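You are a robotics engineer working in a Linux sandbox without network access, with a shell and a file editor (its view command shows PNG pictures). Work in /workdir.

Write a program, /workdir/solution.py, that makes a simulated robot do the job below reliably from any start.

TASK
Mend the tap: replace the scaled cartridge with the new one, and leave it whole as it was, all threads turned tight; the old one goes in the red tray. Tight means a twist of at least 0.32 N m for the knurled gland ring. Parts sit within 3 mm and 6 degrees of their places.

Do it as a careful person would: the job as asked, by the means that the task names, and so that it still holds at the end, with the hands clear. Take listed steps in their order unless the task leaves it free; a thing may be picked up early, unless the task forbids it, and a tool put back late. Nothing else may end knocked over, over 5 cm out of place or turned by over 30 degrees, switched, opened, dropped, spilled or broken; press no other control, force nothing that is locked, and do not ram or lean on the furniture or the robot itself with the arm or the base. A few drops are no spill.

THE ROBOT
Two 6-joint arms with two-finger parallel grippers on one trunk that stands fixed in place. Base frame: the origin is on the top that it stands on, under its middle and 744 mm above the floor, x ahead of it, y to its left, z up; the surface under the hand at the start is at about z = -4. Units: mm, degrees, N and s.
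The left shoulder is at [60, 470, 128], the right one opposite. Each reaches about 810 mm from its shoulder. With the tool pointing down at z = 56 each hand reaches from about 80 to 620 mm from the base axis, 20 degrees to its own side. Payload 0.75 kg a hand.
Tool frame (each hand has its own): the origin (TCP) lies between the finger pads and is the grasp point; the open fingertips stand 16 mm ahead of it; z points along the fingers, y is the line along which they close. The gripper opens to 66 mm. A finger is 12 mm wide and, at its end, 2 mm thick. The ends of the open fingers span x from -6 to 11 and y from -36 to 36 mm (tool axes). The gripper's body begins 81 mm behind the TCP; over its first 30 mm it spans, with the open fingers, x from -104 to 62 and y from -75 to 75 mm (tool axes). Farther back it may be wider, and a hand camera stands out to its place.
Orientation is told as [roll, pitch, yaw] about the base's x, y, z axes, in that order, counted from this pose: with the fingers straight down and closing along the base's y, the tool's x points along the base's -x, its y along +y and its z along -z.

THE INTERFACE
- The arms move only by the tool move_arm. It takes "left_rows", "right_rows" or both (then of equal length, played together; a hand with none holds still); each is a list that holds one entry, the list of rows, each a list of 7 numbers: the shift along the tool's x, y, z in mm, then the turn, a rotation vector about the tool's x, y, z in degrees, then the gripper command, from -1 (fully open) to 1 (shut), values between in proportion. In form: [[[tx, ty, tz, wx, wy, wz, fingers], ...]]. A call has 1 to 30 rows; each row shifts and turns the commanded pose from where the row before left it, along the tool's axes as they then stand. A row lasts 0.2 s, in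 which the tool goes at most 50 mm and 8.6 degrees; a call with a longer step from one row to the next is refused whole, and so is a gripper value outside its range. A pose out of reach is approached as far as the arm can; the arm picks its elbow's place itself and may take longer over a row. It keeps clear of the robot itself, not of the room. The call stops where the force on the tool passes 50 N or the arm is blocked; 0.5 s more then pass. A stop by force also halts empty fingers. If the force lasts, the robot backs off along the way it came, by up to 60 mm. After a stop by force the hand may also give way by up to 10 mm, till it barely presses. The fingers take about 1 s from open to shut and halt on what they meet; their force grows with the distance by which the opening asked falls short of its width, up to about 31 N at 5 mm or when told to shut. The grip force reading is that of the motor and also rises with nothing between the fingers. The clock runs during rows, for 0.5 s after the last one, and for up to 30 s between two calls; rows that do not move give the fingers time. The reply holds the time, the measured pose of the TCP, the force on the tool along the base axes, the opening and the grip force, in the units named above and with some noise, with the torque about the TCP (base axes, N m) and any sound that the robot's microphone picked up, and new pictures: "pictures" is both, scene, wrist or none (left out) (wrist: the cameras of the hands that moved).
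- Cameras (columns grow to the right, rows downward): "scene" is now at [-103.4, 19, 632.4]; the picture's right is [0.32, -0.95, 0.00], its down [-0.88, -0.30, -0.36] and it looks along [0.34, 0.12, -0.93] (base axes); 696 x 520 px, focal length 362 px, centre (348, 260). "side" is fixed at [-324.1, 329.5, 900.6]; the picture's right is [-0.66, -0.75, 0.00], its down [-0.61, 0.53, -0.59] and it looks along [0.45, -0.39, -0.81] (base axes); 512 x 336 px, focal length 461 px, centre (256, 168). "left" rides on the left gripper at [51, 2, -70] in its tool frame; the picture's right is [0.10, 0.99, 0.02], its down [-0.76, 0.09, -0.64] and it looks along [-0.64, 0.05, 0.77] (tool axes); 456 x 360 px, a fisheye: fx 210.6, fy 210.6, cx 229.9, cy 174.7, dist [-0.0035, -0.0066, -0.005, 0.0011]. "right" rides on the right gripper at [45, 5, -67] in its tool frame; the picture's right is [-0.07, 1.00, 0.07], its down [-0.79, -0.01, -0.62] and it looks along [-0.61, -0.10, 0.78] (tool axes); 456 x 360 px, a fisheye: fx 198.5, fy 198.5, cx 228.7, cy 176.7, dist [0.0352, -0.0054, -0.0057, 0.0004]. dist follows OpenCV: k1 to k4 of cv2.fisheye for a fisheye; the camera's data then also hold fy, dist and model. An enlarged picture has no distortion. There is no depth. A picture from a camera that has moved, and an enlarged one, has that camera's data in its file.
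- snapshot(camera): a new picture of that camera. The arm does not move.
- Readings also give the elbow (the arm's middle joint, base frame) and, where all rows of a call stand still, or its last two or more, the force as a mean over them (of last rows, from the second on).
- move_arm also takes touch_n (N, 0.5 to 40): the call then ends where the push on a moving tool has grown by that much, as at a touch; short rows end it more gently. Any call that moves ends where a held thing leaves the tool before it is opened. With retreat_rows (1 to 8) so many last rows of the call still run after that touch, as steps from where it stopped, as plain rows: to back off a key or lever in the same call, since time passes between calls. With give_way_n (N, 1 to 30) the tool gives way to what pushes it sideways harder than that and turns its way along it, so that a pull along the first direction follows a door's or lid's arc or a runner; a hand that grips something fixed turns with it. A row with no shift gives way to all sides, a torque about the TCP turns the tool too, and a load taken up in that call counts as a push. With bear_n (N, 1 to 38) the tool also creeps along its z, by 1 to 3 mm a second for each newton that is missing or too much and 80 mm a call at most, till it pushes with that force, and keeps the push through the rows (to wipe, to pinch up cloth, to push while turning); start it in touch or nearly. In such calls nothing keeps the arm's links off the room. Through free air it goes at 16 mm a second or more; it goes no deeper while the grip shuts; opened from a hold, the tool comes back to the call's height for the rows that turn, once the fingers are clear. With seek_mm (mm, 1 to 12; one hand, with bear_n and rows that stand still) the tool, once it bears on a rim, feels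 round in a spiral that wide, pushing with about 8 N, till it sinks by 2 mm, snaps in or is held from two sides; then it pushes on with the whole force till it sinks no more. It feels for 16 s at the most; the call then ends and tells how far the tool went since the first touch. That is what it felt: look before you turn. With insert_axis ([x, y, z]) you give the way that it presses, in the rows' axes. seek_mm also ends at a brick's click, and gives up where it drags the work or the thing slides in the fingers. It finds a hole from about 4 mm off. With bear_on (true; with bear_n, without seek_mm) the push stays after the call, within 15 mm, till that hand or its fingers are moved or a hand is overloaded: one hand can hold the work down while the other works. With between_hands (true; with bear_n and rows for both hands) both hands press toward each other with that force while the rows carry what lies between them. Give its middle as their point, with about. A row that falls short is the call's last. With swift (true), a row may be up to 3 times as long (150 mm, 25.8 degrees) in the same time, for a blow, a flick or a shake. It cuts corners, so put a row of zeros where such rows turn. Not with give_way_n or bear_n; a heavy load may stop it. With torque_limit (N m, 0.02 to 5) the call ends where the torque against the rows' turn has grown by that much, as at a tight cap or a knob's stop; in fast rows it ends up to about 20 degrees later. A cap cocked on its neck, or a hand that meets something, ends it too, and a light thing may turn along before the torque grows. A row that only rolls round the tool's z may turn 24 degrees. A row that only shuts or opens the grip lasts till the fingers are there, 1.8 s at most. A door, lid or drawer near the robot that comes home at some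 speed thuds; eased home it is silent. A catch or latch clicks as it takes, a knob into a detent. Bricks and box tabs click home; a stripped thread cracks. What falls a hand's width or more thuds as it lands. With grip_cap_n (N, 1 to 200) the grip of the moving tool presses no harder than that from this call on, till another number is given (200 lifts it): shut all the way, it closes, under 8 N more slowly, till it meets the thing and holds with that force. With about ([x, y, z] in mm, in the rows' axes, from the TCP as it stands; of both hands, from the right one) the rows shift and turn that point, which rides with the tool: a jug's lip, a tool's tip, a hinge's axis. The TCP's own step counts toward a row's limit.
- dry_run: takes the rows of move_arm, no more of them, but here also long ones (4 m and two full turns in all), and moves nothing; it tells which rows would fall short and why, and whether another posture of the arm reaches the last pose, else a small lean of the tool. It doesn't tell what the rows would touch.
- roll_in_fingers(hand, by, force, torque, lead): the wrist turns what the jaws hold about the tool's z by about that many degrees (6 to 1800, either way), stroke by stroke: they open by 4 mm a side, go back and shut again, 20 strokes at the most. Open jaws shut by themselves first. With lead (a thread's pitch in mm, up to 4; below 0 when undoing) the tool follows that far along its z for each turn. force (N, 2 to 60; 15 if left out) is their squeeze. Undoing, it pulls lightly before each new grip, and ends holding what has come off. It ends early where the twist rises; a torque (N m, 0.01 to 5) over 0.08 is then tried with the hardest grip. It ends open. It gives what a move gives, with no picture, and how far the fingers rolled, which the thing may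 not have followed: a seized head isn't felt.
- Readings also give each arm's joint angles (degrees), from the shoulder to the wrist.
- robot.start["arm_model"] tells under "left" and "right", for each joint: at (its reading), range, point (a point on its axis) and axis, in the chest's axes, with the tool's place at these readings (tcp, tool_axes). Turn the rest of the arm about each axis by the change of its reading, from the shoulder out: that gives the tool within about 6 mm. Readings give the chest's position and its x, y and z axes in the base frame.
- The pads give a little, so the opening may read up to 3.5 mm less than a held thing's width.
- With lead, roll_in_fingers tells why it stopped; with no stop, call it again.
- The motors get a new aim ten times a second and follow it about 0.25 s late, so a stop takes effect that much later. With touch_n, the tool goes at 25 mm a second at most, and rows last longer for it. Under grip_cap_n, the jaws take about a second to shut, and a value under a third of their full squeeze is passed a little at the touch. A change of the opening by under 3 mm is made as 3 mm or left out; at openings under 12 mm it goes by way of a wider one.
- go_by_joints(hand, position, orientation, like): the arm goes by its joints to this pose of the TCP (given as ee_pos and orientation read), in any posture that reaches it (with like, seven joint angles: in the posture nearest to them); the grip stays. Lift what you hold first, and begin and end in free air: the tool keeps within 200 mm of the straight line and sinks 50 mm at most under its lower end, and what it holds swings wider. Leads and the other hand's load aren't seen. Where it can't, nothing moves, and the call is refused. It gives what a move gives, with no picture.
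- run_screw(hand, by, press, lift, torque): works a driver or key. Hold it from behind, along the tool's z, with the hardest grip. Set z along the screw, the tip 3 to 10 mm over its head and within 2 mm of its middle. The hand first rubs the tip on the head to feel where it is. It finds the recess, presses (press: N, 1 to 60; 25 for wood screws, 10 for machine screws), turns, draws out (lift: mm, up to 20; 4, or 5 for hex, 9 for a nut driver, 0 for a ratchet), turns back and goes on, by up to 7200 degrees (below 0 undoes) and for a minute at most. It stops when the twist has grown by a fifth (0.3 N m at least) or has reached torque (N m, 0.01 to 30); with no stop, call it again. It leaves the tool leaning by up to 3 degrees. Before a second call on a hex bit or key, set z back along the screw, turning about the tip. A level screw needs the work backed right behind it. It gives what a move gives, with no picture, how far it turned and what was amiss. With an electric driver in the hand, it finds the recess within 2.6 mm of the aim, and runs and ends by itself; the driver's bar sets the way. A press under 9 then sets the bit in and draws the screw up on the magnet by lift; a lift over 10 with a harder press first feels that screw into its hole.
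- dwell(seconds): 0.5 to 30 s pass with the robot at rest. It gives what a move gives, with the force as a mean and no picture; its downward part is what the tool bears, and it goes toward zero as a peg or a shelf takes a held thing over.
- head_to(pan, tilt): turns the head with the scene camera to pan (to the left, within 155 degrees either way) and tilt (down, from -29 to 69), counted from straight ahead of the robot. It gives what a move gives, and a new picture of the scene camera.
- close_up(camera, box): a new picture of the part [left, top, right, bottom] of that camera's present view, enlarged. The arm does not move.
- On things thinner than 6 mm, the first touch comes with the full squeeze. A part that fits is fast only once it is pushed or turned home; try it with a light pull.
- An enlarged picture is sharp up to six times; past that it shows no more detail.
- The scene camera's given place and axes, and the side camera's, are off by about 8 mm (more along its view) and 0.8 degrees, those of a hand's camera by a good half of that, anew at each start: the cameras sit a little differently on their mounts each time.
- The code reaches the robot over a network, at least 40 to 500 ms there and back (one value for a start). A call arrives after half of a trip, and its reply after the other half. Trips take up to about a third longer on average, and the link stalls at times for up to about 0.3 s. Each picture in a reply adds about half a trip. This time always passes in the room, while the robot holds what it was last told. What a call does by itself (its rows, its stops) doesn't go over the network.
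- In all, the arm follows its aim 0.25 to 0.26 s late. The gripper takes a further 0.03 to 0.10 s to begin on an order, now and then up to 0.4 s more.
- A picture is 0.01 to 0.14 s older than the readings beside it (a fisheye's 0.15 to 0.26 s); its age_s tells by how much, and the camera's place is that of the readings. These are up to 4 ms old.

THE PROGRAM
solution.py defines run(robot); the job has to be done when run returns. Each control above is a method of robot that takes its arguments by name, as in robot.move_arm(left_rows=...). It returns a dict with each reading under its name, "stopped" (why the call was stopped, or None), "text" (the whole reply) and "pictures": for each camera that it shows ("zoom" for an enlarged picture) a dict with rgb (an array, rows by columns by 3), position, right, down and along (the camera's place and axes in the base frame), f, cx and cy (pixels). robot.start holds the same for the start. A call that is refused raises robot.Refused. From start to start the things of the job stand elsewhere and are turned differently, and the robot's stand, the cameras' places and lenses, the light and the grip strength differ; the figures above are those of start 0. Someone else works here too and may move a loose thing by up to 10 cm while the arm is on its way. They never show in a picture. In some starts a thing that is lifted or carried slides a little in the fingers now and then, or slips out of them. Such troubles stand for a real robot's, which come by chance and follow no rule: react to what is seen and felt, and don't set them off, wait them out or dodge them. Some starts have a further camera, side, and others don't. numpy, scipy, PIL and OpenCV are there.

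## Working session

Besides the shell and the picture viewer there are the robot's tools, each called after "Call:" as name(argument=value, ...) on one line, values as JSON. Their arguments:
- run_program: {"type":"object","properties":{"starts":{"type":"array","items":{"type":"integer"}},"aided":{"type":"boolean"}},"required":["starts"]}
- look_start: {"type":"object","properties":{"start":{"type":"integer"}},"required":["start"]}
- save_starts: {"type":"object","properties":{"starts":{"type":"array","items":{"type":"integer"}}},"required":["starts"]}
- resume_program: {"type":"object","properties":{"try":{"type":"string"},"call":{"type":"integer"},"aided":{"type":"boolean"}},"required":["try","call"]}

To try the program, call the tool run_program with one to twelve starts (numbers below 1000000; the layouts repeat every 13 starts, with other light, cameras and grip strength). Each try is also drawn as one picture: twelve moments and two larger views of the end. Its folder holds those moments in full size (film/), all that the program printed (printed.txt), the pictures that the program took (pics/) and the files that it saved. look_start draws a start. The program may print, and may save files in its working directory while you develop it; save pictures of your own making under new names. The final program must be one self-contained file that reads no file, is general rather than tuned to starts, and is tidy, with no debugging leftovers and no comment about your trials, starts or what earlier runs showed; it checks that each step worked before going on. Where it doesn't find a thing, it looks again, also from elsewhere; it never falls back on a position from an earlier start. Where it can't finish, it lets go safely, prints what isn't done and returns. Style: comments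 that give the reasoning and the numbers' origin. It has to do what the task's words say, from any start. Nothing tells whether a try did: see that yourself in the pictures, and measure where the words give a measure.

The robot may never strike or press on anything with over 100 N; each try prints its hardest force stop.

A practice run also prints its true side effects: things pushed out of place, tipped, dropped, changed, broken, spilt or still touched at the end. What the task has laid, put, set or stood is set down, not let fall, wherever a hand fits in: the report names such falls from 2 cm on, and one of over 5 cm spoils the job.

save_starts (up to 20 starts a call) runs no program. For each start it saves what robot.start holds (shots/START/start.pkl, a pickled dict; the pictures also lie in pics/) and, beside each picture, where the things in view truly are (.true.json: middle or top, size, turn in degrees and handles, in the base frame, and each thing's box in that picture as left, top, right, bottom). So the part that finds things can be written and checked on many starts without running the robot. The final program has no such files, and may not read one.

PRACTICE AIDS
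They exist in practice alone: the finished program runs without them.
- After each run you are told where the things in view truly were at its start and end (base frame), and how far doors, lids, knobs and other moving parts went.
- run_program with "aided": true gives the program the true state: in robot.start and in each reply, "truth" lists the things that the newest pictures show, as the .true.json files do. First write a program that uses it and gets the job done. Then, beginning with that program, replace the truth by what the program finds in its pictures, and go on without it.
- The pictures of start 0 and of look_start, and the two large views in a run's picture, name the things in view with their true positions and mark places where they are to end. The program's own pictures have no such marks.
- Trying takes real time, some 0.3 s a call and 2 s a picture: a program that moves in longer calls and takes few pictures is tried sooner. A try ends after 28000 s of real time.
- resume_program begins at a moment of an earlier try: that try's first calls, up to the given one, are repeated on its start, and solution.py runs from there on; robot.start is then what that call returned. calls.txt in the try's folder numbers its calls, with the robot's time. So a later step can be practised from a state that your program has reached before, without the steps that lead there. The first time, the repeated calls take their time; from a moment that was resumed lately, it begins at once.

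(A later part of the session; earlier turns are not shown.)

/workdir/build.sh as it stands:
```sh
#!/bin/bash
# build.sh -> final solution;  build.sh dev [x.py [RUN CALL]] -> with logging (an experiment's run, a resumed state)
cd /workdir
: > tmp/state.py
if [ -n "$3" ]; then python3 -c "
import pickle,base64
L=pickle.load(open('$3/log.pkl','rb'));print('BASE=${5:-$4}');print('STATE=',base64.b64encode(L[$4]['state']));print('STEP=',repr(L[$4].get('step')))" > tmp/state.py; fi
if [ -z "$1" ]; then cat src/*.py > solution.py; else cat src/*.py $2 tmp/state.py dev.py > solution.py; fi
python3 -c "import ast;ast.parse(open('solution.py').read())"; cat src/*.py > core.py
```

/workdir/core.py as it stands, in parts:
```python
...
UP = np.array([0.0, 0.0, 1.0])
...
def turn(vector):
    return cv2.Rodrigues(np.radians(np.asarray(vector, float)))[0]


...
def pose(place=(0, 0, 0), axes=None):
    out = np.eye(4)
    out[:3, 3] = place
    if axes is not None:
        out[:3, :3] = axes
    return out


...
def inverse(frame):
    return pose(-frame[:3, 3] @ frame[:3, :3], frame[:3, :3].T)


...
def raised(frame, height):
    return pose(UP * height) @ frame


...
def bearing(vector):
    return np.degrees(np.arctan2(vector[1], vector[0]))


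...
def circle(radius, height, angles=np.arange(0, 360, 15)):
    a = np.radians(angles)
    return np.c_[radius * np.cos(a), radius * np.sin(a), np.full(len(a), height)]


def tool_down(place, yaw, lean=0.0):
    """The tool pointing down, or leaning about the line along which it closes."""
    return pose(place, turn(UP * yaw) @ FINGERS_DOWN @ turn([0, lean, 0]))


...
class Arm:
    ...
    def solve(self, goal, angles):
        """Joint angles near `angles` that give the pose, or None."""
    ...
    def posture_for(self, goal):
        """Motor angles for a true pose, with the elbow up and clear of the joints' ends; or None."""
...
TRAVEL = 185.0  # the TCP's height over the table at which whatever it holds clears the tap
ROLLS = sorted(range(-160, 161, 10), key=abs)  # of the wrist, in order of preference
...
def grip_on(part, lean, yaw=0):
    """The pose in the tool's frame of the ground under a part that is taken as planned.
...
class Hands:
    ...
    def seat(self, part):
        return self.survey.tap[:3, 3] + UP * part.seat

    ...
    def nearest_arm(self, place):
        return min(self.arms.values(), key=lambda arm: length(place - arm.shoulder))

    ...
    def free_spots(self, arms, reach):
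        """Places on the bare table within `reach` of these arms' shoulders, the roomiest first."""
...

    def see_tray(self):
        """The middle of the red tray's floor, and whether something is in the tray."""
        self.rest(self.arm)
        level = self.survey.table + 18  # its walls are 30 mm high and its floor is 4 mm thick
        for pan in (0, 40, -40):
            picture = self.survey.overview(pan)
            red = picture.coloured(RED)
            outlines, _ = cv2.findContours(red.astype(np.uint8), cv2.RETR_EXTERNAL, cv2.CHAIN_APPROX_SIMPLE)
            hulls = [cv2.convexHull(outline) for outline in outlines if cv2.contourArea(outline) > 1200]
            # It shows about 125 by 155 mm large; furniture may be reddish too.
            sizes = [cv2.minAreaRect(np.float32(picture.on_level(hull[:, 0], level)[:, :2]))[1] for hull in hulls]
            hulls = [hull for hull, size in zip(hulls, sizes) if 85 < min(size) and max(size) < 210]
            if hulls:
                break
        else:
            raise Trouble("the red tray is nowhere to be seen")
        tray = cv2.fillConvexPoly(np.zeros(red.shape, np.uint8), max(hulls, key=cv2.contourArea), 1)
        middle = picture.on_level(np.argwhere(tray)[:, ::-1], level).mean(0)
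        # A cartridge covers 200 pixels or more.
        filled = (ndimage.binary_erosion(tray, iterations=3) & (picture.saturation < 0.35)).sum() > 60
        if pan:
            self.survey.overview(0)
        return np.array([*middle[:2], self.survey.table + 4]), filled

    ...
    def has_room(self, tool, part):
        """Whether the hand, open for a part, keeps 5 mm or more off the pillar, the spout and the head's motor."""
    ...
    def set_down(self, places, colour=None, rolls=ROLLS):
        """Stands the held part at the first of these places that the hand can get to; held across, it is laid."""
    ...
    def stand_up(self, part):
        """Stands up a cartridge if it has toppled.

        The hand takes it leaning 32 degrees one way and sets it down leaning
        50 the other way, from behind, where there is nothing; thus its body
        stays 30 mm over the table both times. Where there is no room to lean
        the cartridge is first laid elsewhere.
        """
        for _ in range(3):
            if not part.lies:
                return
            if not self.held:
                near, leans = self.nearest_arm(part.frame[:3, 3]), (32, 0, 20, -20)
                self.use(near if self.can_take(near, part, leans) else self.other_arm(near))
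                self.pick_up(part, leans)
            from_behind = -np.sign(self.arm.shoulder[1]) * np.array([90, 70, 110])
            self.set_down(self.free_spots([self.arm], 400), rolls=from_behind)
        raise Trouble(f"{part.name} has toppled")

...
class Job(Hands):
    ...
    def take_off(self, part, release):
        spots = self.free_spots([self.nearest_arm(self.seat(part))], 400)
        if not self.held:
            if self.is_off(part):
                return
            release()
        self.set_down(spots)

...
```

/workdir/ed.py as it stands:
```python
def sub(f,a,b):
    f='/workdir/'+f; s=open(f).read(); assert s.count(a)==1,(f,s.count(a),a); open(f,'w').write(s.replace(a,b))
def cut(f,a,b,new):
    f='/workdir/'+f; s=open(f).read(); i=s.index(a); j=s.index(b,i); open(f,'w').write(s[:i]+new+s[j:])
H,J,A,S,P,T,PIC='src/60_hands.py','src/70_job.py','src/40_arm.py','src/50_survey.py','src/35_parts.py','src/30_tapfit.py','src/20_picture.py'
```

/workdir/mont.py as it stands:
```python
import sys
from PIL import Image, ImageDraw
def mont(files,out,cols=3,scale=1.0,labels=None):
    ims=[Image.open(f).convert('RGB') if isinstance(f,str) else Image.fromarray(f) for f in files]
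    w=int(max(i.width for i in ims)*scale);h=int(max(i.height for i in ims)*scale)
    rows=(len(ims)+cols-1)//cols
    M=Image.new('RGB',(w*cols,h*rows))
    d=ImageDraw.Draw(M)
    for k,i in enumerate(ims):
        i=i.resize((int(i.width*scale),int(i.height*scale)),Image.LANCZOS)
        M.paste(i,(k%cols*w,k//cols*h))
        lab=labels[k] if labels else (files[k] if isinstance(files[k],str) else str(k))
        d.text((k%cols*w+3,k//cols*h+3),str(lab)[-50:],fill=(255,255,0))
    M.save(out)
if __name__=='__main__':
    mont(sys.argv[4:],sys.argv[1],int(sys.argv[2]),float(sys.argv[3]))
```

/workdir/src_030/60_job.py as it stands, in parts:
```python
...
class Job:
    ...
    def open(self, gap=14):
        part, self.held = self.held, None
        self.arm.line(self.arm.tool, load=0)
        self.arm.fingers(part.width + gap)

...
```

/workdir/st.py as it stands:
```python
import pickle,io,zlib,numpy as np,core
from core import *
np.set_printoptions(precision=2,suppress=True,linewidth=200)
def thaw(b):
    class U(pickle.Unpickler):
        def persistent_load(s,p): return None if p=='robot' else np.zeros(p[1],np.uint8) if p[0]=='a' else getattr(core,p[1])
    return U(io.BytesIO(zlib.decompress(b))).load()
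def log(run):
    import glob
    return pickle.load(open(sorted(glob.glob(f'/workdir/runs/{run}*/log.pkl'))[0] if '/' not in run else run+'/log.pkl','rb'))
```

Call:
run_program(starts=[178,189,190,191,192,193,194,195,196,197,198,199], aided=true)

```text
start 178: the program ran to its end; ended at 714 s after 440 calls; force stops 0; side effects: none; picture: runs/053_start178/film.png
truly, at the start (base frame, mm): new cartridge middle [63.0, -52.0, 26.0], turned -111.0 degrees; knurled gland ring middle [93.0, 119.0, 92.0], turned -154.0 degrees; blue tap knob middle [93.0, 119.0, 122.0], turned -105.0 degrees; red tray top [248.0, 371.0, -1.0], turned -137.0 degrees; red tray middle [248.0, 371.0, 11.0], turned -137.0 degrees
truly, at the end (base frame, mm): new cartridge middle [93.0, 119.0, 93.0], turned -26.0 degrees; knurled gland ring middle [93.0, 119.0, 90.0], turned -104.0 degrees; blue tap knob middle [93.0, 119.0, 122.0], turned -106.0 degrees; scaled cartridge middle [245.0, 369.0, 30.0], turned 79.0 degrees; red tray top [248.0, 371.0, -1.0], turned -137.0 degrees; red tray middle [248.0, 371.0, 11.0], turned -137.0 degrees; leaflet middle [283.0, -86.0, 122.0], turned -87.0 degrees
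The tap is mended.

start 189: the program ran to its end; ended at 795 s after 499 calls; force stops 0; side effects: none; picture: runs/053_start189/film.png
truly, at the start (base frame, mm): new cartridge middle [145.0, -345.0, 28.0], turned -105.0 degrees; knurled gland ring middle [130.0, -104.0, 96.0], turned -88.0 degrees; blue tap knob middle [130.0, -104.0, 129.0], turned -88.0 degrees; scaled cartridge middle [130.0, -104.0, 99.0], turned -88.0 degrees; red tray top [188.0, 110.0, -1.0], turned -100.0 degrees; leaflet middle [363.0, -194.0, 123.0], turned -70.0 degrees
truly, at the end (base frame, mm): new cartridge middle [130.0, -105.0, 99.0], turned -101.0 degrees; knurled gland ring middle [130.0, -104.0, 96.0], turned -41.0 degrees; blue tap knob middle [130.0, -104.0, 129.0], turned -85.0 degrees; scaled cartridge middle [185.0, 111.0, 32.0], turned -55.0 degrees; red tray top [188.0, 110.0, -1.0], turned -100.0 degrees; leaflet middle [363.0, -194.0, 123.0], turned -70.0 degrees; red tray middle [188.0, 110.0, 10.0], turned -100.0 degrees
The tap is mended.

start 190: the program ran to its end; ended at 880 s after 499 calls; force stops 0; side effects: none; picture: runs/053_start190/film.png
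truly, at the start (base frame, mm): new cartridge middle [141.0, -292.0, 24.0], turned -99.0 degrees; knurled gland ring middle [119.0, -126.0, 89.0], turned 15.0 degrees; blue tap knob middle [119.0, -126.0, 119.0], turned -90.0 degrees; red tray top [80.0, 201.0, -3.0], turned -50.0 degrees; leaflet middle [379.0, -126.0, 123.0], turned -105.0 degrees
truly, at the end (base frame, mm): new cartridge middle [118.0, -126.0, 91.0], turned -93.0 degrees; knurled gland ring middle [119.0, -126.0, 88.0], turned -20.0 degrees; blue tap knob middle [119.0, -126.0, 119.0], turned -89.0 degrees; scaled cartridge middle [78.0, 201.0, 28.0], turned 60.0 degrees; red tray top [80.0, 201.0, -3.0], turned -50.0 degrees; leaflet middle [379.0, -126.0, 123.0], turned -105.0 degrees; red tray middle [80.0, 201.0, 9.0], turned -50.0 degrees
The tap is mended.

start 191: the program ran to its end; ended at 793 s after 533 calls; force stops 0; side effects: none; picture: runs/053_start191/film.png
truly, at the start (base frame, mm): new cartridge middle [63.0, -52.0, 26.0], turned -111.0 degrees; knurled gland ring middle [93.0, 119.0, 92.0], turned -154.0 degrees; blue tap knob middle [93.0, 119.0, 122.0], turned -105.0 degrees; red tray top [248.0, 371.0, -1.0], turned -137.0 degrees; red tray middle [248.0, 371.0, 11.0], turned -137.0 degrees
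truly, at the end (base frame, mm): new cartridge middle [93.0, 118.0, 95.0], turned 153.0 degrees; knurled gland ring middle [19.0, 283.0, 3.0], turned 16.0 degrees; blue tap knob middle [-14.0, 199.0, 7.0], turned -125.0 degrees; scaled cartridge middle [243.0, 370.0, 30.0], turned 75.0 degrees; red tray top [248.0, 370.0, -1.0], turned -137.0 degrees; red tray middle [248.0, 370.0, 11.0], turned -137.0 degrees; leaflet middle [283.0, -86.0, 122.0], turned -87.0 degrees
156 undo_ring Trouble: stopped in row 8 (left hand): the held thing left the tool; the commanded pose is now the measured one
323 screw_ring Trouble: the left hand finds no way for the gland ring
365 screw_ring Trouble: the left hand finds no way for the gland ring
407 screw_ring Trouble: the left hand finds no way for the gland ring
450 screw_ring Trouble: the left hand finds no way for the gland ring
493 screw_ring Trouble: the left hand finds no way for the gland ring
531 screw_ring Trouble: the left hand finds no way for the gland ring
Not done: screw the gland ring tight; press the knob on; leave the old cartridge in the red tray

start 192: the program ran to its end; ended at 728 s after 483 calls; force stops 0; side effects: none; picture: runs/053_start192/film.png
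truly, at the start (base frame, mm): new cartridge middle [98.0, -253.0, 26.0], turned -66.0 degrees; knurled gland ring middle [139.0, -104.0, 92.0], turned -123.0 degrees; blue tap knob middle [139.0, -104.0, 122.0], turned -86.0 degrees; red tray top [125.0, 226.0, -1.0], turned -115.0 degrees; red tray middle [125.0, 226.0, 11.0], turned -115.0 degrees; leaflet middle [437.0, -69.0, 131.0], turned -69.0 degrees
truly, at the end (base frame, mm): new cartridge middle [139.0, -105.0, 93.0], turned -70.0 degrees; knurled gland ring middle [139.0, -104.0, 91.0], turned 86.0 degrees; blue tap knob middle [139.0, -104.0, 122.0], turned -85.0 degrees; scaled cartridge middle [124.0, 222.0, 30.0], turned 74.0 degrees; red tray top [125.0, 226.0, -1.0], turned -115.0 degrees; red tray middle [125.0, 226.0, 11.0], turned -115.0 degrees; leaflet middle [437.0, -69.0, 131.0], turned -69.0 degrees
The tap is mended.

start 193: the program ran to its end; ended at 777 s after 474 calls; force stops 0; side effects: none; picture: runs/053_start193/film.png
truly, at the start (base frame, mm): new cartridge middle [177.0, -262.0, 30.0], turned -100.0 degrees; knurled gland ring middle [139.0, -121.0, 100.0], turned -27.0 degrees; blue tap knob middle [139.0, -121.0, 131.0], turned -88.0 degrees; red tray top [58.0, 172.0, 2.0], turned -86.0 degrees; leaflet middle [359.0, -267.0, 131.0], turned -89.0 degrees
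truly, at the end (base frame, mm): new cartridge middle [140.0, -122.0, 101.0], turned 155.0 degrees; knurled gland ring middle [139.0, -121.0, 98.0], turned 17.0 degrees; blue tap knob middle [139.0, -121.0, 131.0], turned -86.0 degrees; scaled cartridge middle [51.0, 168.0, 34.0], turned 57.0 degrees; red tray top [58.0, 172.0, 2.0], turned -86.0 degrees; leaflet middle [359.0, -267.0, 131.0], turned -89.0 degrees
The tap is mended.

start 194: the program ran to its end; ended at 740 s after 527 calls; force stops 0; side effects: none; picture: runs/053_start194/film.png
truly, at the start (base frame, mm): new cartridge middle [127.0, -345.0, 32.0], turned -115.0 degrees; knurled gland ring middle [128.0, -122.0, 100.0], turned -2.0 degrees; blue tap knob middle [128.0, -122.0, 132.0], turned -93.0 degrees; red tray top [128.0, 156.0, 3.0], turned -61.0 degrees; leaflet middle [401.0, -256.0, 136.0], turned -109.0 degrees
truly, at the end (base frame, mm): new cartridge middle [128.0, -122.0, 102.0], turned -97.0 degrees; knurled gland ring middle [128.0, -122.0, 100.0], turned -90.0 degrees; blue tap knob middle [128.0, -122.0, 132.0], turned -84.0 degrees; scaled cartridge middle [123.0, 154.0, 36.0], turned 74.0 degrees; red tray top [128.0, 156.0, 3.0], turned -61.0 degrees; leaflet middle [401.0, -256.0, 136.0], turned -109.0 degrees; red tray middle [128.0, 156.0, 14.0], turned -61.0 degrees
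122 undo_ring Trouble: stopped in row 3 (right hand): the held thing left the tool; the commanded pose is now the measured one
The tap is mended.

start 195: the program ran to its end; ended at 931 s after 503 calls; force stops 0; side effects: none; picture: runs/053_start195/film.png
truly, at the start (base frame, mm): new cartridge middle [110.0, -191.0, 28.0], turned -107.0 degrees; knurled gland ring middle [111.0, -55.0, 96.0], turned -99.0 degrees; blue tap knob middle [111.0, -55.0, 129.0], turned -99.0 degrees; red tray top [151.0, 264.0, 0.0], turned -98.0 degrees; leaflet middle [316.0, -243.0, 121.0], turned -82.0 degrees; red tray middle [151.0, 264.0, 11.0], turned -98.0 degrees
truly, at the end (base frame, mm): new cartridge middle [110.0, -55.0, 99.0], turned -43.0 degrees; knurled gland ring middle [111.0, -55.0, 96.0], turned -79.0 degrees; blue tap knob middle [111.0, -55.0, 129.0], turned -95.0 degrees; scaled cartridge middle [149.0, 260.0, 32.0], turned -106.0 degrees; red tray top [151.0, 264.0, 0.0], turned -98.0 degrees; leaflet middle [316.0, -243.0, 121.0], turned -82.0 degrees; red tray middle [151.0, 264.0, 11.0], turned -98.0 degrees
The tap is mended.

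start 196: the program ran to its end; ended at 763 s after 668 calls; force stops 0; side effects: none; picture: runs/053_start196/film.png
truly, at the start (base frame, mm): new cartridge middle [67.0, -342.0, 23.0], turned -125.0 degrees; knurled gland ring middle [107.0, -121.0, 89.0], turned -99.0 degrees; blue tap knob middle [107.0, -121.0, 121.0], turned -99.0 degrees; red tray top [142.0, 188.0, -4.0], turned -80.0 degrees; leaflet middle [336.0, -167.0, 132.0], turned -92.0 degrees
truly, at the end (base frame, mm): new cartridge middle [107.0, -121.0, 92.0], turned -128.0 degrees; knurled gland ring middle [107.0, -121.0, 89.0], turned 16.0 degrees; blue tap knob middle [107.0, -121.0, 121.0], turned -109.0 degrees; scaled cartridge middle [141.0, 186.0, 27.0], turned 51.0 degrees; red tray top [143.0, 187.0, -4.0], turned -80.0 degrees; leaflet middle [336.0, -167.0, 132.0], turned -92.0 degrees; red tray middle [143.0, 187.0, 7.0], turned -80.0 degrees
The tap is mended.

start 197: the program ran to its end; ended at 750 s after 482 calls; force stops 0; side effects: none; picture: runs/053_start197/film.png
truly, at the start (base frame, mm): new cartridge middle [158.0, -313.0, 22.0], turned -94.0 degrees; knurled gland ring middle [137.0, -90.0, 88.0], turned 109.0 degrees; blue tap knob middle [137.0, -90.0, 119.0], turned -81.0 degrees; red tray top [48.0, 228.0, -6.0], turned -111.0 degrees; leaflet middle [358.0, -244.0, 125.0], turned -69.0 degrees
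truly, at the end (base frame, mm): new cartridge middle [137.0, -90.0, 90.0], turned -96.0 degrees; knurled gland ring middle [137.0, -90.0, 87.0], turned 64.0 degrees; blue tap knob middle [137.0, -90.0, 119.0], turned -91.0 degrees; scaled cartridge middle [48.0, 226.0, 26.0], turned -107.0 degrees; red tray top [48.0, 228.0, -6.0], turned -111.0 degrees; leaflet middle [358.0, -244.0, 125.0], turned -69.0 degrees; red tray middle [48.0, 228.0, 5.0], turned -111.0 degrees
The tap is mended.

start 198: the program ran to its end; ended at 952 s after 576 calls; force stops 0; side effects: none; picture: runs/053_start198/film.png
truly, at the start (base frame, mm): new cartridge middle [49.0, -226.0, 31.0], turned -108.0 degrees; knurled gland ring middle [119.0, -40.0, 99.0], turned -63.0 degrees; blue tap knob middle [119.0, -40.0, 130.0], turned -97.0 degrees; red tray top [80.0, 187.0, 4.0], turned -81.0 degrees; leaflet middle [324.0, -73.0, 126.0], turned -104.0 degrees
truly, at the end (base frame, mm): new cartridge middle [118.0, -40.0, 101.0], turned -120.0 degrees; knurled gland ring middle [119.0, -40.0, 98.0], turned 104.0 degrees; blue tap knob middle [119.0, -40.0, 130.0], turned -98.0 degrees; scaled cartridge middle [76.0, 187.0, 35.0], turned 95.0 degrees; red tray top [80.0, 187.0, 4.0], turned -81.0 degrees; leaflet middle [324.0, -73.0, 126.0], turned -104.0 degrees; red tray middle [80.0, 187.0, 15.0], turned -81.0 degrees
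141 undo_ring Trouble: stopped in row 6 (right hand): the held thing left the tool; the commanded pose is now the measured one
The tap is mended.

start 199: the program ran to its end; ended at 692 s after 457 calls; force stops 0; side effects: none; picture: runs/053_start199/film.png
truly, at the start (base frame, mm): new cartridge middle [5.0, -339.0, 23.0], turned -99.0 degrees; knurled gland ring middle [114.0, -108.0, 90.0], turned -91.0 degrees; blue tap knob middle [114.0, -108.0, 122.0], turned -91.0 degrees; scaled cartridge middle [114.0, -108.0, 93.0], turned -91.0 degrees; red tray top [110.0, 204.0, -5.0], turned -86.0 degrees; leaflet middle [342.0, -169.0, 121.0], turned -84.0 degrees
truly, at the end (base frame, mm): new cartridge middle [114.0, -108.0, 93.0], turned -130.0 degrees; knurled gland ring middle [114.0, -108.0, 90.0], turned -122.0 degrees; blue tap knob middle [114.0, -108.0, 122.0], turned -94.0 degrees; scaled cartridge middle [108.0, 201.0, 27.0], turned 65.0 degrees; red tray top [110.0, 204.0, -5.0], turned -86.0 degrees; leaflet middle [342.0, -169.0, 121.0], turned -84.0 degrees; red tray middle [110.0, 204.0, 6.0], turned -86.0 degrees
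The tap is mended.
```

```bash
cd /workdir && cat show.sh; ./show.sh 053_start191 140 170 220; ./show.sh 053_start191 278 326 260 | cut -c1-260
```

```text
#!/bin/bash
# show.sh RUN FROM TO : compact log lines between two call numbers
awk -F'[][]' -v a=$2 -v b=$3 '$2>=a && $2<=b' runs/$1*/out.txt | tr -s ' ' | sed 's/\[ /[/g; s/ t [0-9.]* / /' | cut -c1-${4:-170}
[140] l [97.6 117.2 113.5] [-0.3 -0.3 127.8] F [-0.1 4.4 -7.7] Tz -0.08 w 43.7 32.6
[141] l [97.5 116.1 115.8] [-0.3 -0.4 127.5] F [-0.2 7.1 -8.6] Tz 0.0 w 43.7 33.0
[142] l [97.4 116.2 115.8] [-0.3 -0.4 127.5] F [0.8 -7.2 -5.9] Tz -0.07 w 43.7 32.7
[143] l [97.5 116.9 116.1] [-0.6 -0.5 127.6] F [1.2 -3.3 -6.4] Tz 0.01 w 43.7 32.9
[144] l [97.8 117.1 117.1] [-0.6 -0.3 127.7] F [0.5 -4.1 -7. ] Tz 0.03 w 43.7 32.3
[145] l [97.3 114.6 121.9] [-0.2 0.2 127.2] F [0. -1.1 -7.8] Tz -0.01 w 45.2 0.4
[146] l [97.3 115.6 121.8] [-0.1 -0.2 127.7] F [0.1 -2.6 -9.5] Tz -0.07 w 43.3 32.7
[147] l [97.4 115.6 121.8] [-0.3 -0.1 127.6] F [1.2 0.1 -10.1] Tz 0.01 w 43.3 32.9
[148] l [97.5 115.6 122.7] [-0.4 -0.2 127.3] F [-0.1 -0.7 -10.1] Tz 0.05 w 43.3 32.6
[149] l [97.9 116. 126.1] [-0.4 0. 127.7] F [-0.3 -4.1 -7. ] Tz 0.02 w 43.3 32.6
[150] l [97.6 115.3 128.5] [-0.4 -0.1 127.4] F [0.5 3.2 -9.6] Tz -0.09 w 43.3 32.6
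[151] l [97.2 115. 178.9] [-0.7 -1.1 127.3] F [-0.5 0.4 -10.1] Tz 0.01 w 43.3 32.9
[152] SEE held ring share 0.52 moved [2.84 -0.91 -8.84] [-0.33 -13.1 ] centre [97.2 116.8 160.3] tilt 14.3 ([93.0, 119.0, 159.0], 11)
[154] l [27.8 277.7 184.2] [0.5 12.6 -109.4] F [-1.9 -13.5 1.3] Tz -0.05 w 43.3 32.7
[156] l [27.1 277. 85.4] [0.4 12.7 -109.1] F [0.9 1.3 -0.5] Tz 0.03 w 0.0 24.1 stopped in row 8 (left hand): the held thing left the tool; the commanded pose is now the measured one
[156] TROUBLE stopped in row 8 (left hand): the held thing left the tool; the commanded pose is now the measured one ['undo_ring', 'take_off', 'set_down', 'line']
[156] TRUTH blue:[-14, 199, 7] y-125 t0 knurled:[0, 311, 3] y-5 t0 new:[63, -52, 26] y-111 t0
[157] l [27. 277. 85.4] [0.4 12.7 -109.2] F [-0.8 2.3 -8.5] Tz -0.03 w 0.0 23.6
[158] l [27. 276.9 85.4] [0.4 12.7 -109.4] F [-1.1 3. -6.9] Tz -0.06 w 58.1 0.1
[159] l [25.7 276.3 186.9] [0.4 11.7 -109.8] F [0.1 -1.3 -10.3] Tz 0.0 w 58.1 0.1
[159] ===== undo_ring
[161] l [275.6 391.4 327.9] [-0.7 0.3 -19.7] F [-8. 4.1 -11.3] Tz -0.02 w 58.1 0.0
[164] SEE loose ring share 0.63 moved [-0.5 -1.81 0.61] [-0.42 0.52] centre [4. 306.7 6.4] tilt 0.7 ([0.0, 311.0, 3.0], 0)
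[164] TRUTH blue:[-14, 199, 7] y-125 t0 knurled:[0, 311, 3] y-5 t0 new:[63, -52, 26] y-111 t0
[164] ===== bin_old
[166] l [275.5 390.9 329.1] [-0.8 0.2 -19.8] F [-9.2 2.4 -13.2] Tz 0.02 w 66.1 0.1
[168] l [95.8 111.6 187.4] [-0.2 -0.4 -83.9] F [0.6 -1.7 6. ] Tz 0.01 w 66.1 0.0
[169] fit sight_tap share 1.0 moved [-0.24 -0.6 -0.11] [0.22 -0.21 0.02]
[170] l [96. 111.7 187.1] [-0.2 -0.2 -83.9] F [-0.4 -1. 4.5] Tz -0.01 w 25.8 0.0
[278] l [95.3 113.9 113.3] [-0.2 -0.2 -83.9] F [0.3 0.7 4.7] Tz 0.01 w 21.3 0.0
[279] l [95.3 114.2 112.8] [-0.2 -0.1 -83.9] F [0.1 -5.5 9.5] Tz 0.0 w 21.7 0.0
[280] l [95. 114.5 112.8] [-0.2 0. -84. ] F [-1.2 5. -3. ] Tz 0.03 w 21.3 0.0
[281] l [95. 114.5 112.8] [-0.2 0. -84.1] F [-2.3 6.7 -4.6] Tz -0.02 w 40.3 0.0
[282] l [94.6 115.3 181.7] [-0.3 0.1 -84.2] F [0.2 0.7 -8.7] Tz 0.02 w 40.3 0.0
[282] TRUTH scaled:[243, 370, 30] y75 t0 blue:[-14, 199, 7] y-125 t0 knurled:[0, 311, 3] y-5 t0 new:[93, 118, 95] y153 t1
[282] ===== screw_ring
[284] l [275.8 393.5 334.4] [-0.1 -1.1 -19.8] F [5.2 -2.7 6.2] Tz 0.05 w 40.3 0.0
[286] SEE loose ring share 0.64 moved [-1.65 0.07 0.55] [-0.43 0.52] centre [2.4 306.8 6.3] tilt 0.7 ([0.0, 311.0, 3.0], 0)
[288] l [275.8 393.6 334.4] [-0.1 -1.1 -19.8] F [4.1 -4.3 4.9] Tz 0.04 w 66.1 0.1
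[290] l [4. 305.7 179.7] [0.6 20.5 -109.1] F [5.1 9.8 -7.6] Tz -0.03 w 66.1 0.1
[291] l [0.8 300.6 96.3] [0.2 19.5 -109.7] F [-0.2 -2.1 6.9] Tz -0.03 w 66.1 0.1
[292] SEE loose ring share 0.55 moved [-3.46 2.38 -5.29] [0.05 0.08] centre [5.8 309.3 0.5] tilt 0.1 ([0.0, 311.0, 3.0], 0)
[293] l [3.7 304.2 49. ] [0.4 19.5 -109.4] F [-1.1 -1.5 7.3] Tz 0.06 w 66.1 0.0
[294] SEE loose ring share 0.69 moved [-0.09 -0.02 -6.8 ] [-0.07 0.27] centre [5.8 309.3 -1.1] tilt 0.3 ([0.0, 311.0, 3.0], 0)
[295] l [3.4 304. 20.1] [0.1 19.8 -109.5] F [-2.6 -2.6 7.5] Tz 0.02 w 66.1 0.1
[296] l [4.3 304.2 15.4] [0.1 19.8 -109.5] F [-2.5 -2.2 7.1] Tz 0.11 w 66.1 0.1
[297] l [5. 305.3 14.3] [0.1 19.9 -109.4] F [-2.4 -4.6 5.1] Tz 0.06 w 66.1 0.2
[298] SEE loose ring share 0.69 moved [-0.74 -0.26 -2.56] [0.03 0.69] centre [5.8 310. 3.2] tilt 0.7 ([0.0, 311.0, 3.0], 0)
[299] l [5. 305.4 14.3] [0.1 19.9 -109.4] F [-0.5 -0.5 4.6] Tz 0.05 w 43.7 32.6
[300] l [5.2 305.7 25.1] [0.1 19.8 -109.6] F [0.1 1.2 -14.1] Tz 0.02 w 43.7 32.6
[301] SEE held ring share 0.64 moved [2.67 0.56 -5.01] [0.18 -9.4 ] centre [6.8 308.5 11.5] tilt 9.6 ([2.0, 310.0, 14.0], 0)
[302] l [5.4 307.3 182.7] [-0.1 19.5 -110. ] F [-2. -1.2 -10. ] Tz 0.0 w 43.7 33.2
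[304] l [276.7 389.4 325.4] [-0.9 1.2 -19.9] F [-8. 2.8 -12.8] Tz 0.04 w 43.7 33.1
[307] l [27.7 279.8 177.4] [-0.2 29.9 -110.1] F [4. 10.3 -6.2] Tz -0.1 w 43.7 32.6
[309] l [24.9 274. 39.4] [0. 29.2 -109.6] F [-0.1 -3.6 6.3] Tz -0.01 w 43.7 32.3
[310] SEE held ring share 0.77 moved [-1.81 -0.58 3.36] [0.42 9.19] centre [26.8 279.6 29.8] tilt 9.0 ([22.0, 281.0, 29.0], 9)
[311] l [26. 276.3 20.7] [-0.5 20.4 -110.1] F [-3.6 -13.2 -5.4] Tz 0.01 w 43.7 32.8
[312] l [26.1 276.3 19.9] [-0.5 20.2 -110.3] F [-2.7 -9.3 -0.9] Tz -0.03 w 43.7 32.9
[313] l [26.2 276.5 18.6] [-0.4 20. -110. ] F [-1. -7.2 2.5] Tz -0.03 w 43.7 33.2
[314] l [26.3 276.5 17.9] [-0.4 20. -110. ] F [0.2 -0.7 4.5] Tz -0.06 w 43.7 32.2
[315] l [25.6 276.4 17.5] [-0.7 19.9 -110.3] F [-0.6 -2.6 6.1] Tz 0.04 w 43.7 32.8
[316] l [25.8 275.5 16.2] [-0.6 19.8 -110.1] F [-2.4 -3.3 5.7] Tz -0.07 w 43.7 32.8
[317] l [26. 276.3 15.1] [-0.7 19.9 -110.2] F [-1.7 -1. 3.9] Tz 0.01 w 43.7 32.9
[318] l [26. 276.1 14.6] [-0.7 19.8 -110.2] F [-2.6 -6. 7.3] Tz 0.09 w 43.7 33.0
[319] l [26. 276.1 14.6] [-0.7 19.8 -110.2] F [-1.8 -3. 12.9] Tz 0.13 w 43.7 32.8
[320] l [26.3 275.7 15. ] [-0.6 19.8 -110.2] F [1.9 8.4 -4.6] Tz 0.02 w 43.7 32.5
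[321] l [26.2 275.8 15. ] [-0.7 19.8 -110.4] F [0. 5.3 -5.1] Tz -0.09 w 58.5 0.0
[322] l [26.3 276. 183.9] [-1. 19.4 -111. ] F [-1.2 -0.1 -9.2] Tz -0.04 w 58.5 0.0
[323] l [26.6 276.2 184.2] [-0.8 19.4 -110.6] F [0.9 -0.8 -8.6] Tz 0.02 w 65.7 0.1
[323] TROUBLE the left hand finds no way for the gland ring ['screw_ring', 'bring', 'pick_up', 'go_over']
[323] TRUTH scaled:[243, 370, 30] y75 t0 blue:[-14, 199, 7] y-125 t0 knurled:[23, 281, 3] y-6 t0 new:[93, 118, 95] y153 t1
[323] ===== screw_ring
[325] l [277.8 391.4 328.3] [-0.4 0.3 -20. ] F [1.2 0.1 -9.3] Tz -0.06 w 65.7 0.1
```

View /workdir/runs/053_start191/film.png

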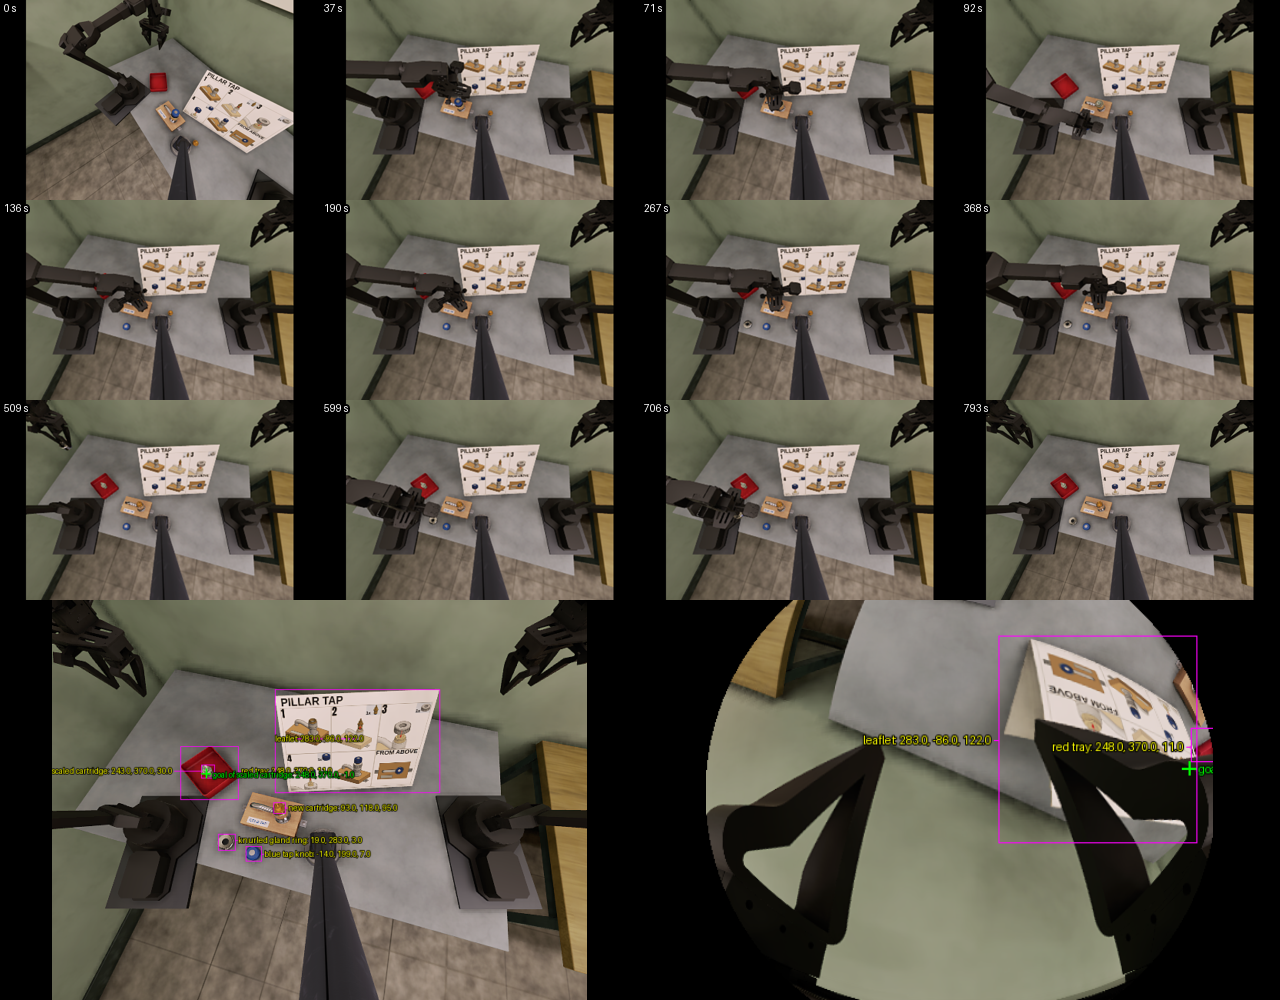

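```bash
cd /workdir && python3 - <<'E'
from st import *
L=log('053_start191')
for i in range(320,366):
    e=L[i]
    if e['n']=='dry_run': print(i,e['r']['text'][:200].replace('\n',' | '))
J=thaw(L[323]['state']); a=J.arm
for r in ROLLS:
    f=pose(J.ring.frame[:3,3],turn(UP*(bearing(J.ring.frame[:3,3]-a.shoulder)-r))); t=f@inverse(grip_on(J.ring,0))
    way=J.survey.table+TRAVEL-t[2,3]
    print(r,J.has_room(t,J.ring),[a.solve(raised(t,way*s),np.array([-100,10,100,0,70,r])) for s in (1,-.05)]) if abs(r)<30 or r%90==0 else 0
print(a.ranges,a.offsets)
E
./show.sh 053_start191 325 366 160 | head -20
```

```text
324 every row is in reach
328 every row is in reach
330 every row is in reach
344 every row is in reach
347 every row is in reach
0 True [array([-99.7 , -31.84, 127.91,   0.  ,  83.97,   0.05]), array([-99.7 , -12.11, 151.47,  -0.  ,  40.67,   0.05])]
-10 True [array([-99.69, -31.84, 127.91,  -0.01,  83.97,  -9.95]), array([-99.69, -12.11, 151.47,  -0.01,  40.67,  -9.93])]
10 True [array([-99.7 , -31.84, 127.91,   0.01,  83.97,  10.04]), array([-99.7 , -12.11, 151.47,   0.01,  40.67,  10.04])]
-20 True [array([-99.69, -31.84, 127.91,  -0.01,  83.97, -19.94]), array([-99.69, -12.11, 151.47,  -0.02,  40.67, -19.92])]
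20 True [array([-99.71, -31.84, 127.91,   0.02,  83.97,  20.04]), array([-99.71, -12.11, 151.47,   0.02,  40.67,  20.03])]
-90 True [array([-99.67, -31.85, 127.92,  -0.04,  83.93, -89.92]), array([-99.67, -12.12, 151.49,  -0.07,  40.63, -89.87])]
90 True [array([-99.72, -31.86, 127.92,   0.05,  83.93,  90.02]), array([-99.72, -12.12, 151.49,   0.07,  40.63,  89.97])]
[[-175.  175.]
 [-104.   70.]
 [   2.  178.]
 [-175.  175.]
 [-105.  126.]
 [-175.  175.]] [ 0.51 -0.84  0.06 -3.18 -1.73 -1.14]
[325] l [277.8 391.4 328.3] [-0.4 0.3 -20. ] F [1.2 0.1 -9.3] Tz -0.06 w 65.7 0.1
[327] SEE loose ring share 0.67 moved [-3.27 -5.07 0.29] [-0.64 0.43] centre [24.8 277. 5.9] tilt 0.8 ([23.0, 281.0, 3.0], 0)
[329] l [277.8 391.3 328.3] [-0.4 0.3 -20. ] F [1.4 -0.1 -9. ] Tz 0.0 w 65.7 0.1
[331] l [26.2 279.5 181.4] [0.2 10.1 -110.2] F [2.3 2.6 -7. ] Tz 0.01 w 65.7 0.0
[332] l [24.7 273.1 96.8] [0.4 9.5 -110.2] F [-0.3 -1.4 6.8] Tz 0.04 w 65.7 0.0
[333] SEE loose ring share 0.78 moved [-3.38 1.21 -1.3 ] [0.14 -0.13] centre [27.1 279.8 4.3] tilt 0.2 ([23.0, 281.0, 3.0], 0)
[334] l [25.4 276.9 47.6] [0.1 9.9 -110.6] F [-1. -0.8 7.7] Tz 0.0 w 65.7 0.1
[335] SEE loose ring share 0.73 moved [-0.1 0.37 -1.38] [0.29 -0.19] centre [27.4 279.8 4.2] tilt 0.3 ([23.0, 281.0, 3.0], 0)
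[336] l [25.7 276.4 21.8] [0.2 9.9 -110.5] F [-1.8 -2.1 7.6] Tz 0.06 w 65.7 0.1
[337] l [25.9 276.9 16. ] [0.2 9.7 -110.5] F [-2.3 -1.9 8.2] Tz 0.05 w 65.7 0.1
[338] l [26. 277.1 15.4] [0.2 9.8 -110.5] F [-1.8 1.1 6.3] Tz 0.12 w 65.7 0.0
[339] SEE loose ring share 0.74 moved [-0.12 0.34 -1.91] [0.3 0.14] centre [27.7 279.7 3.7] tilt 0.3 ([23.0, 281.0, 3.0], 0)
[340] l [27. 276.5 15. ] [-0.1 9.7 -110.7] F [0.3 -0.2 5.2] Tz 0.04 w 43.7 32.7
[341] l [27.2 275.3 27.1] [-0.2 9.6 -110.8] F [0.6 -0.1 -12.2] Tz -0.09 w 43.7 32.6
[342] SEE held ring share 0.78 moved [0.07 -0.09 -1.98] [0. -0.] centre [28.3 278.4 15.7] tilt 0.5 ([23.0, 279.0, 15.0], 0)
[343] l [27.7 275.7 182.2] [-0.4 9.6 -110.9] F [-0.7 -1.1 -11.3] Tz 0.01 w 43.7 32.9
[345] l [278. 390.4 326.6] [-0.5 0.9 -19.8] F [-7.9 3.1 -13.3] Tz -0.04 w 43.7 32.7
[348] l [26. 282.5 180.1] [-0.1 10.2 -100.2] F [2.1 3.7 -8.7] Tz -0.01 w 43.7 33.6
[350] l [24.2 276.6 39.5] [-0.1 9.5 -100.5] F [-0.6 -1.9 6.4] Tz -0.03 w 43.7 32.6
[351] SEE held ring share 0.8 moved [-0. -0.07 0.33] [0. -0.] centre [24.7 279.8 28.4] tilt 0.5 ([20.0, 281.0, 27.0], 0)
```

```bash
cd /workdir && python3 - <<'E'
from ed import *
sub(H,'''    def see_tray(self):''','''    def parking(self, arm):
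        """Free places near an arm; first those where it need not lean, even if the part ends 10 mm nearer."""
        def must_lean(spot):
            heading = bearing(spot - arm.shoulder)
            return arm.posture_for(tool_down(spot + circle(-10, TRAVEL, [heading])[0], heading)) is None

        return sorted(self.free_spots([arm], 400), key=must_lean)

    def see_tray(self):''')
sub(H,'self.set_down(self.free_spots([self.arm], 400), rolls','self.set_down(self.parking(self.arm), rolls')
sub(J,'self.free_spots([self.nearest_arm(self.seat(part))], 400)','self.parking(self.nearest_arm(self.seat(part)))')
s=open(J).read().replace('self.free_spots([self.arm], 400)','self.parking(self.arm)'); open(J,'w').write(s)
E
./build.sh dev "" runs/053_start191 282; cat spots.py
```

```text
import sys,cv2
from st import *
from mont import mont
ims=[];lab=[]
for a in sys.argv[1:]:
    L=log(a)
    i0=[i for i,e in enumerate(L) if e.get('step')=='undo_ring'][0]
    job=thaw(L[i0]['state'])
    i=[i for i in range(i0,i0+9) if L[i]['k'].get('camera')=='scene'][0]
    pic=Picture(L[i]['r']['pictures']['zoom'],L[i]['frame'])
    job.table_view=lambda *a:pic
    sp=job.free_spots([job.arm],400)
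    im=L[i]['r']['pictures']['zoom']['rgb'].copy()
    for k,s in enumerate(sp):
        x,y=pic.pixels(s[None])[0]; cv2.circle(im,(int(x),int(y)),3,(255,0,0),-1); cv2.putText(im,str(k),(int(x)+3,int(y)),0,0.5,(0,0,255),1)
    print(a,[tuple(int(v) for v in s[:2]) for s in sp]); ims.append(im); lab.append(a)
mont(ims,'tmp/a.png',2,1,lab)
```

Call:
resume_program(try="053_start191", call=282, aided=true)

```text
start 191: the program ran to its end; ended at 750 s after 227 calls; force stops 0; side effects: none; picture: runs/054_start191/film.png
truly, at the start (base frame, mm): new cartridge middle [63.0, -52.0, 26.0], turned -111.0 degrees; knurled gland ring middle [93.0, 119.0, 92.0], turned -154.0 degrees; blue tap knob middle [93.0, 119.0, 122.0], turned -105.0 degrees; red tray top [248.0, 371.0, -1.0], turned -137.0 degrees; red tray middle [248.0, 371.0, 11.0], turned -137.0 degrees
truly, at the end (base frame, mm): new cartridge middle [93.0, 118.0, 93.0], turned 151.0 degrees; knurled gland ring middle [93.0, 119.0, 90.0], turned -125.0 degrees; blue tap knob middle [93.0, 119.0, 122.0], turned -104.0 degrees; scaled cartridge middle [243.0, 370.0, 30.0], turned 75.0 degrees; red tray top [248.0, 370.0, -1.0], turned -137.0 degrees; red tray middle [248.0, 370.0, 11.0], turned -137.0 degrees; leaflet middle [283.0, -86.0, 122.0], turned -87.0 degrees
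323 screw_ring Trouble: the left arm fell short
340 screw_ring Trouble: the left arm fell short
The tap is mended.
```

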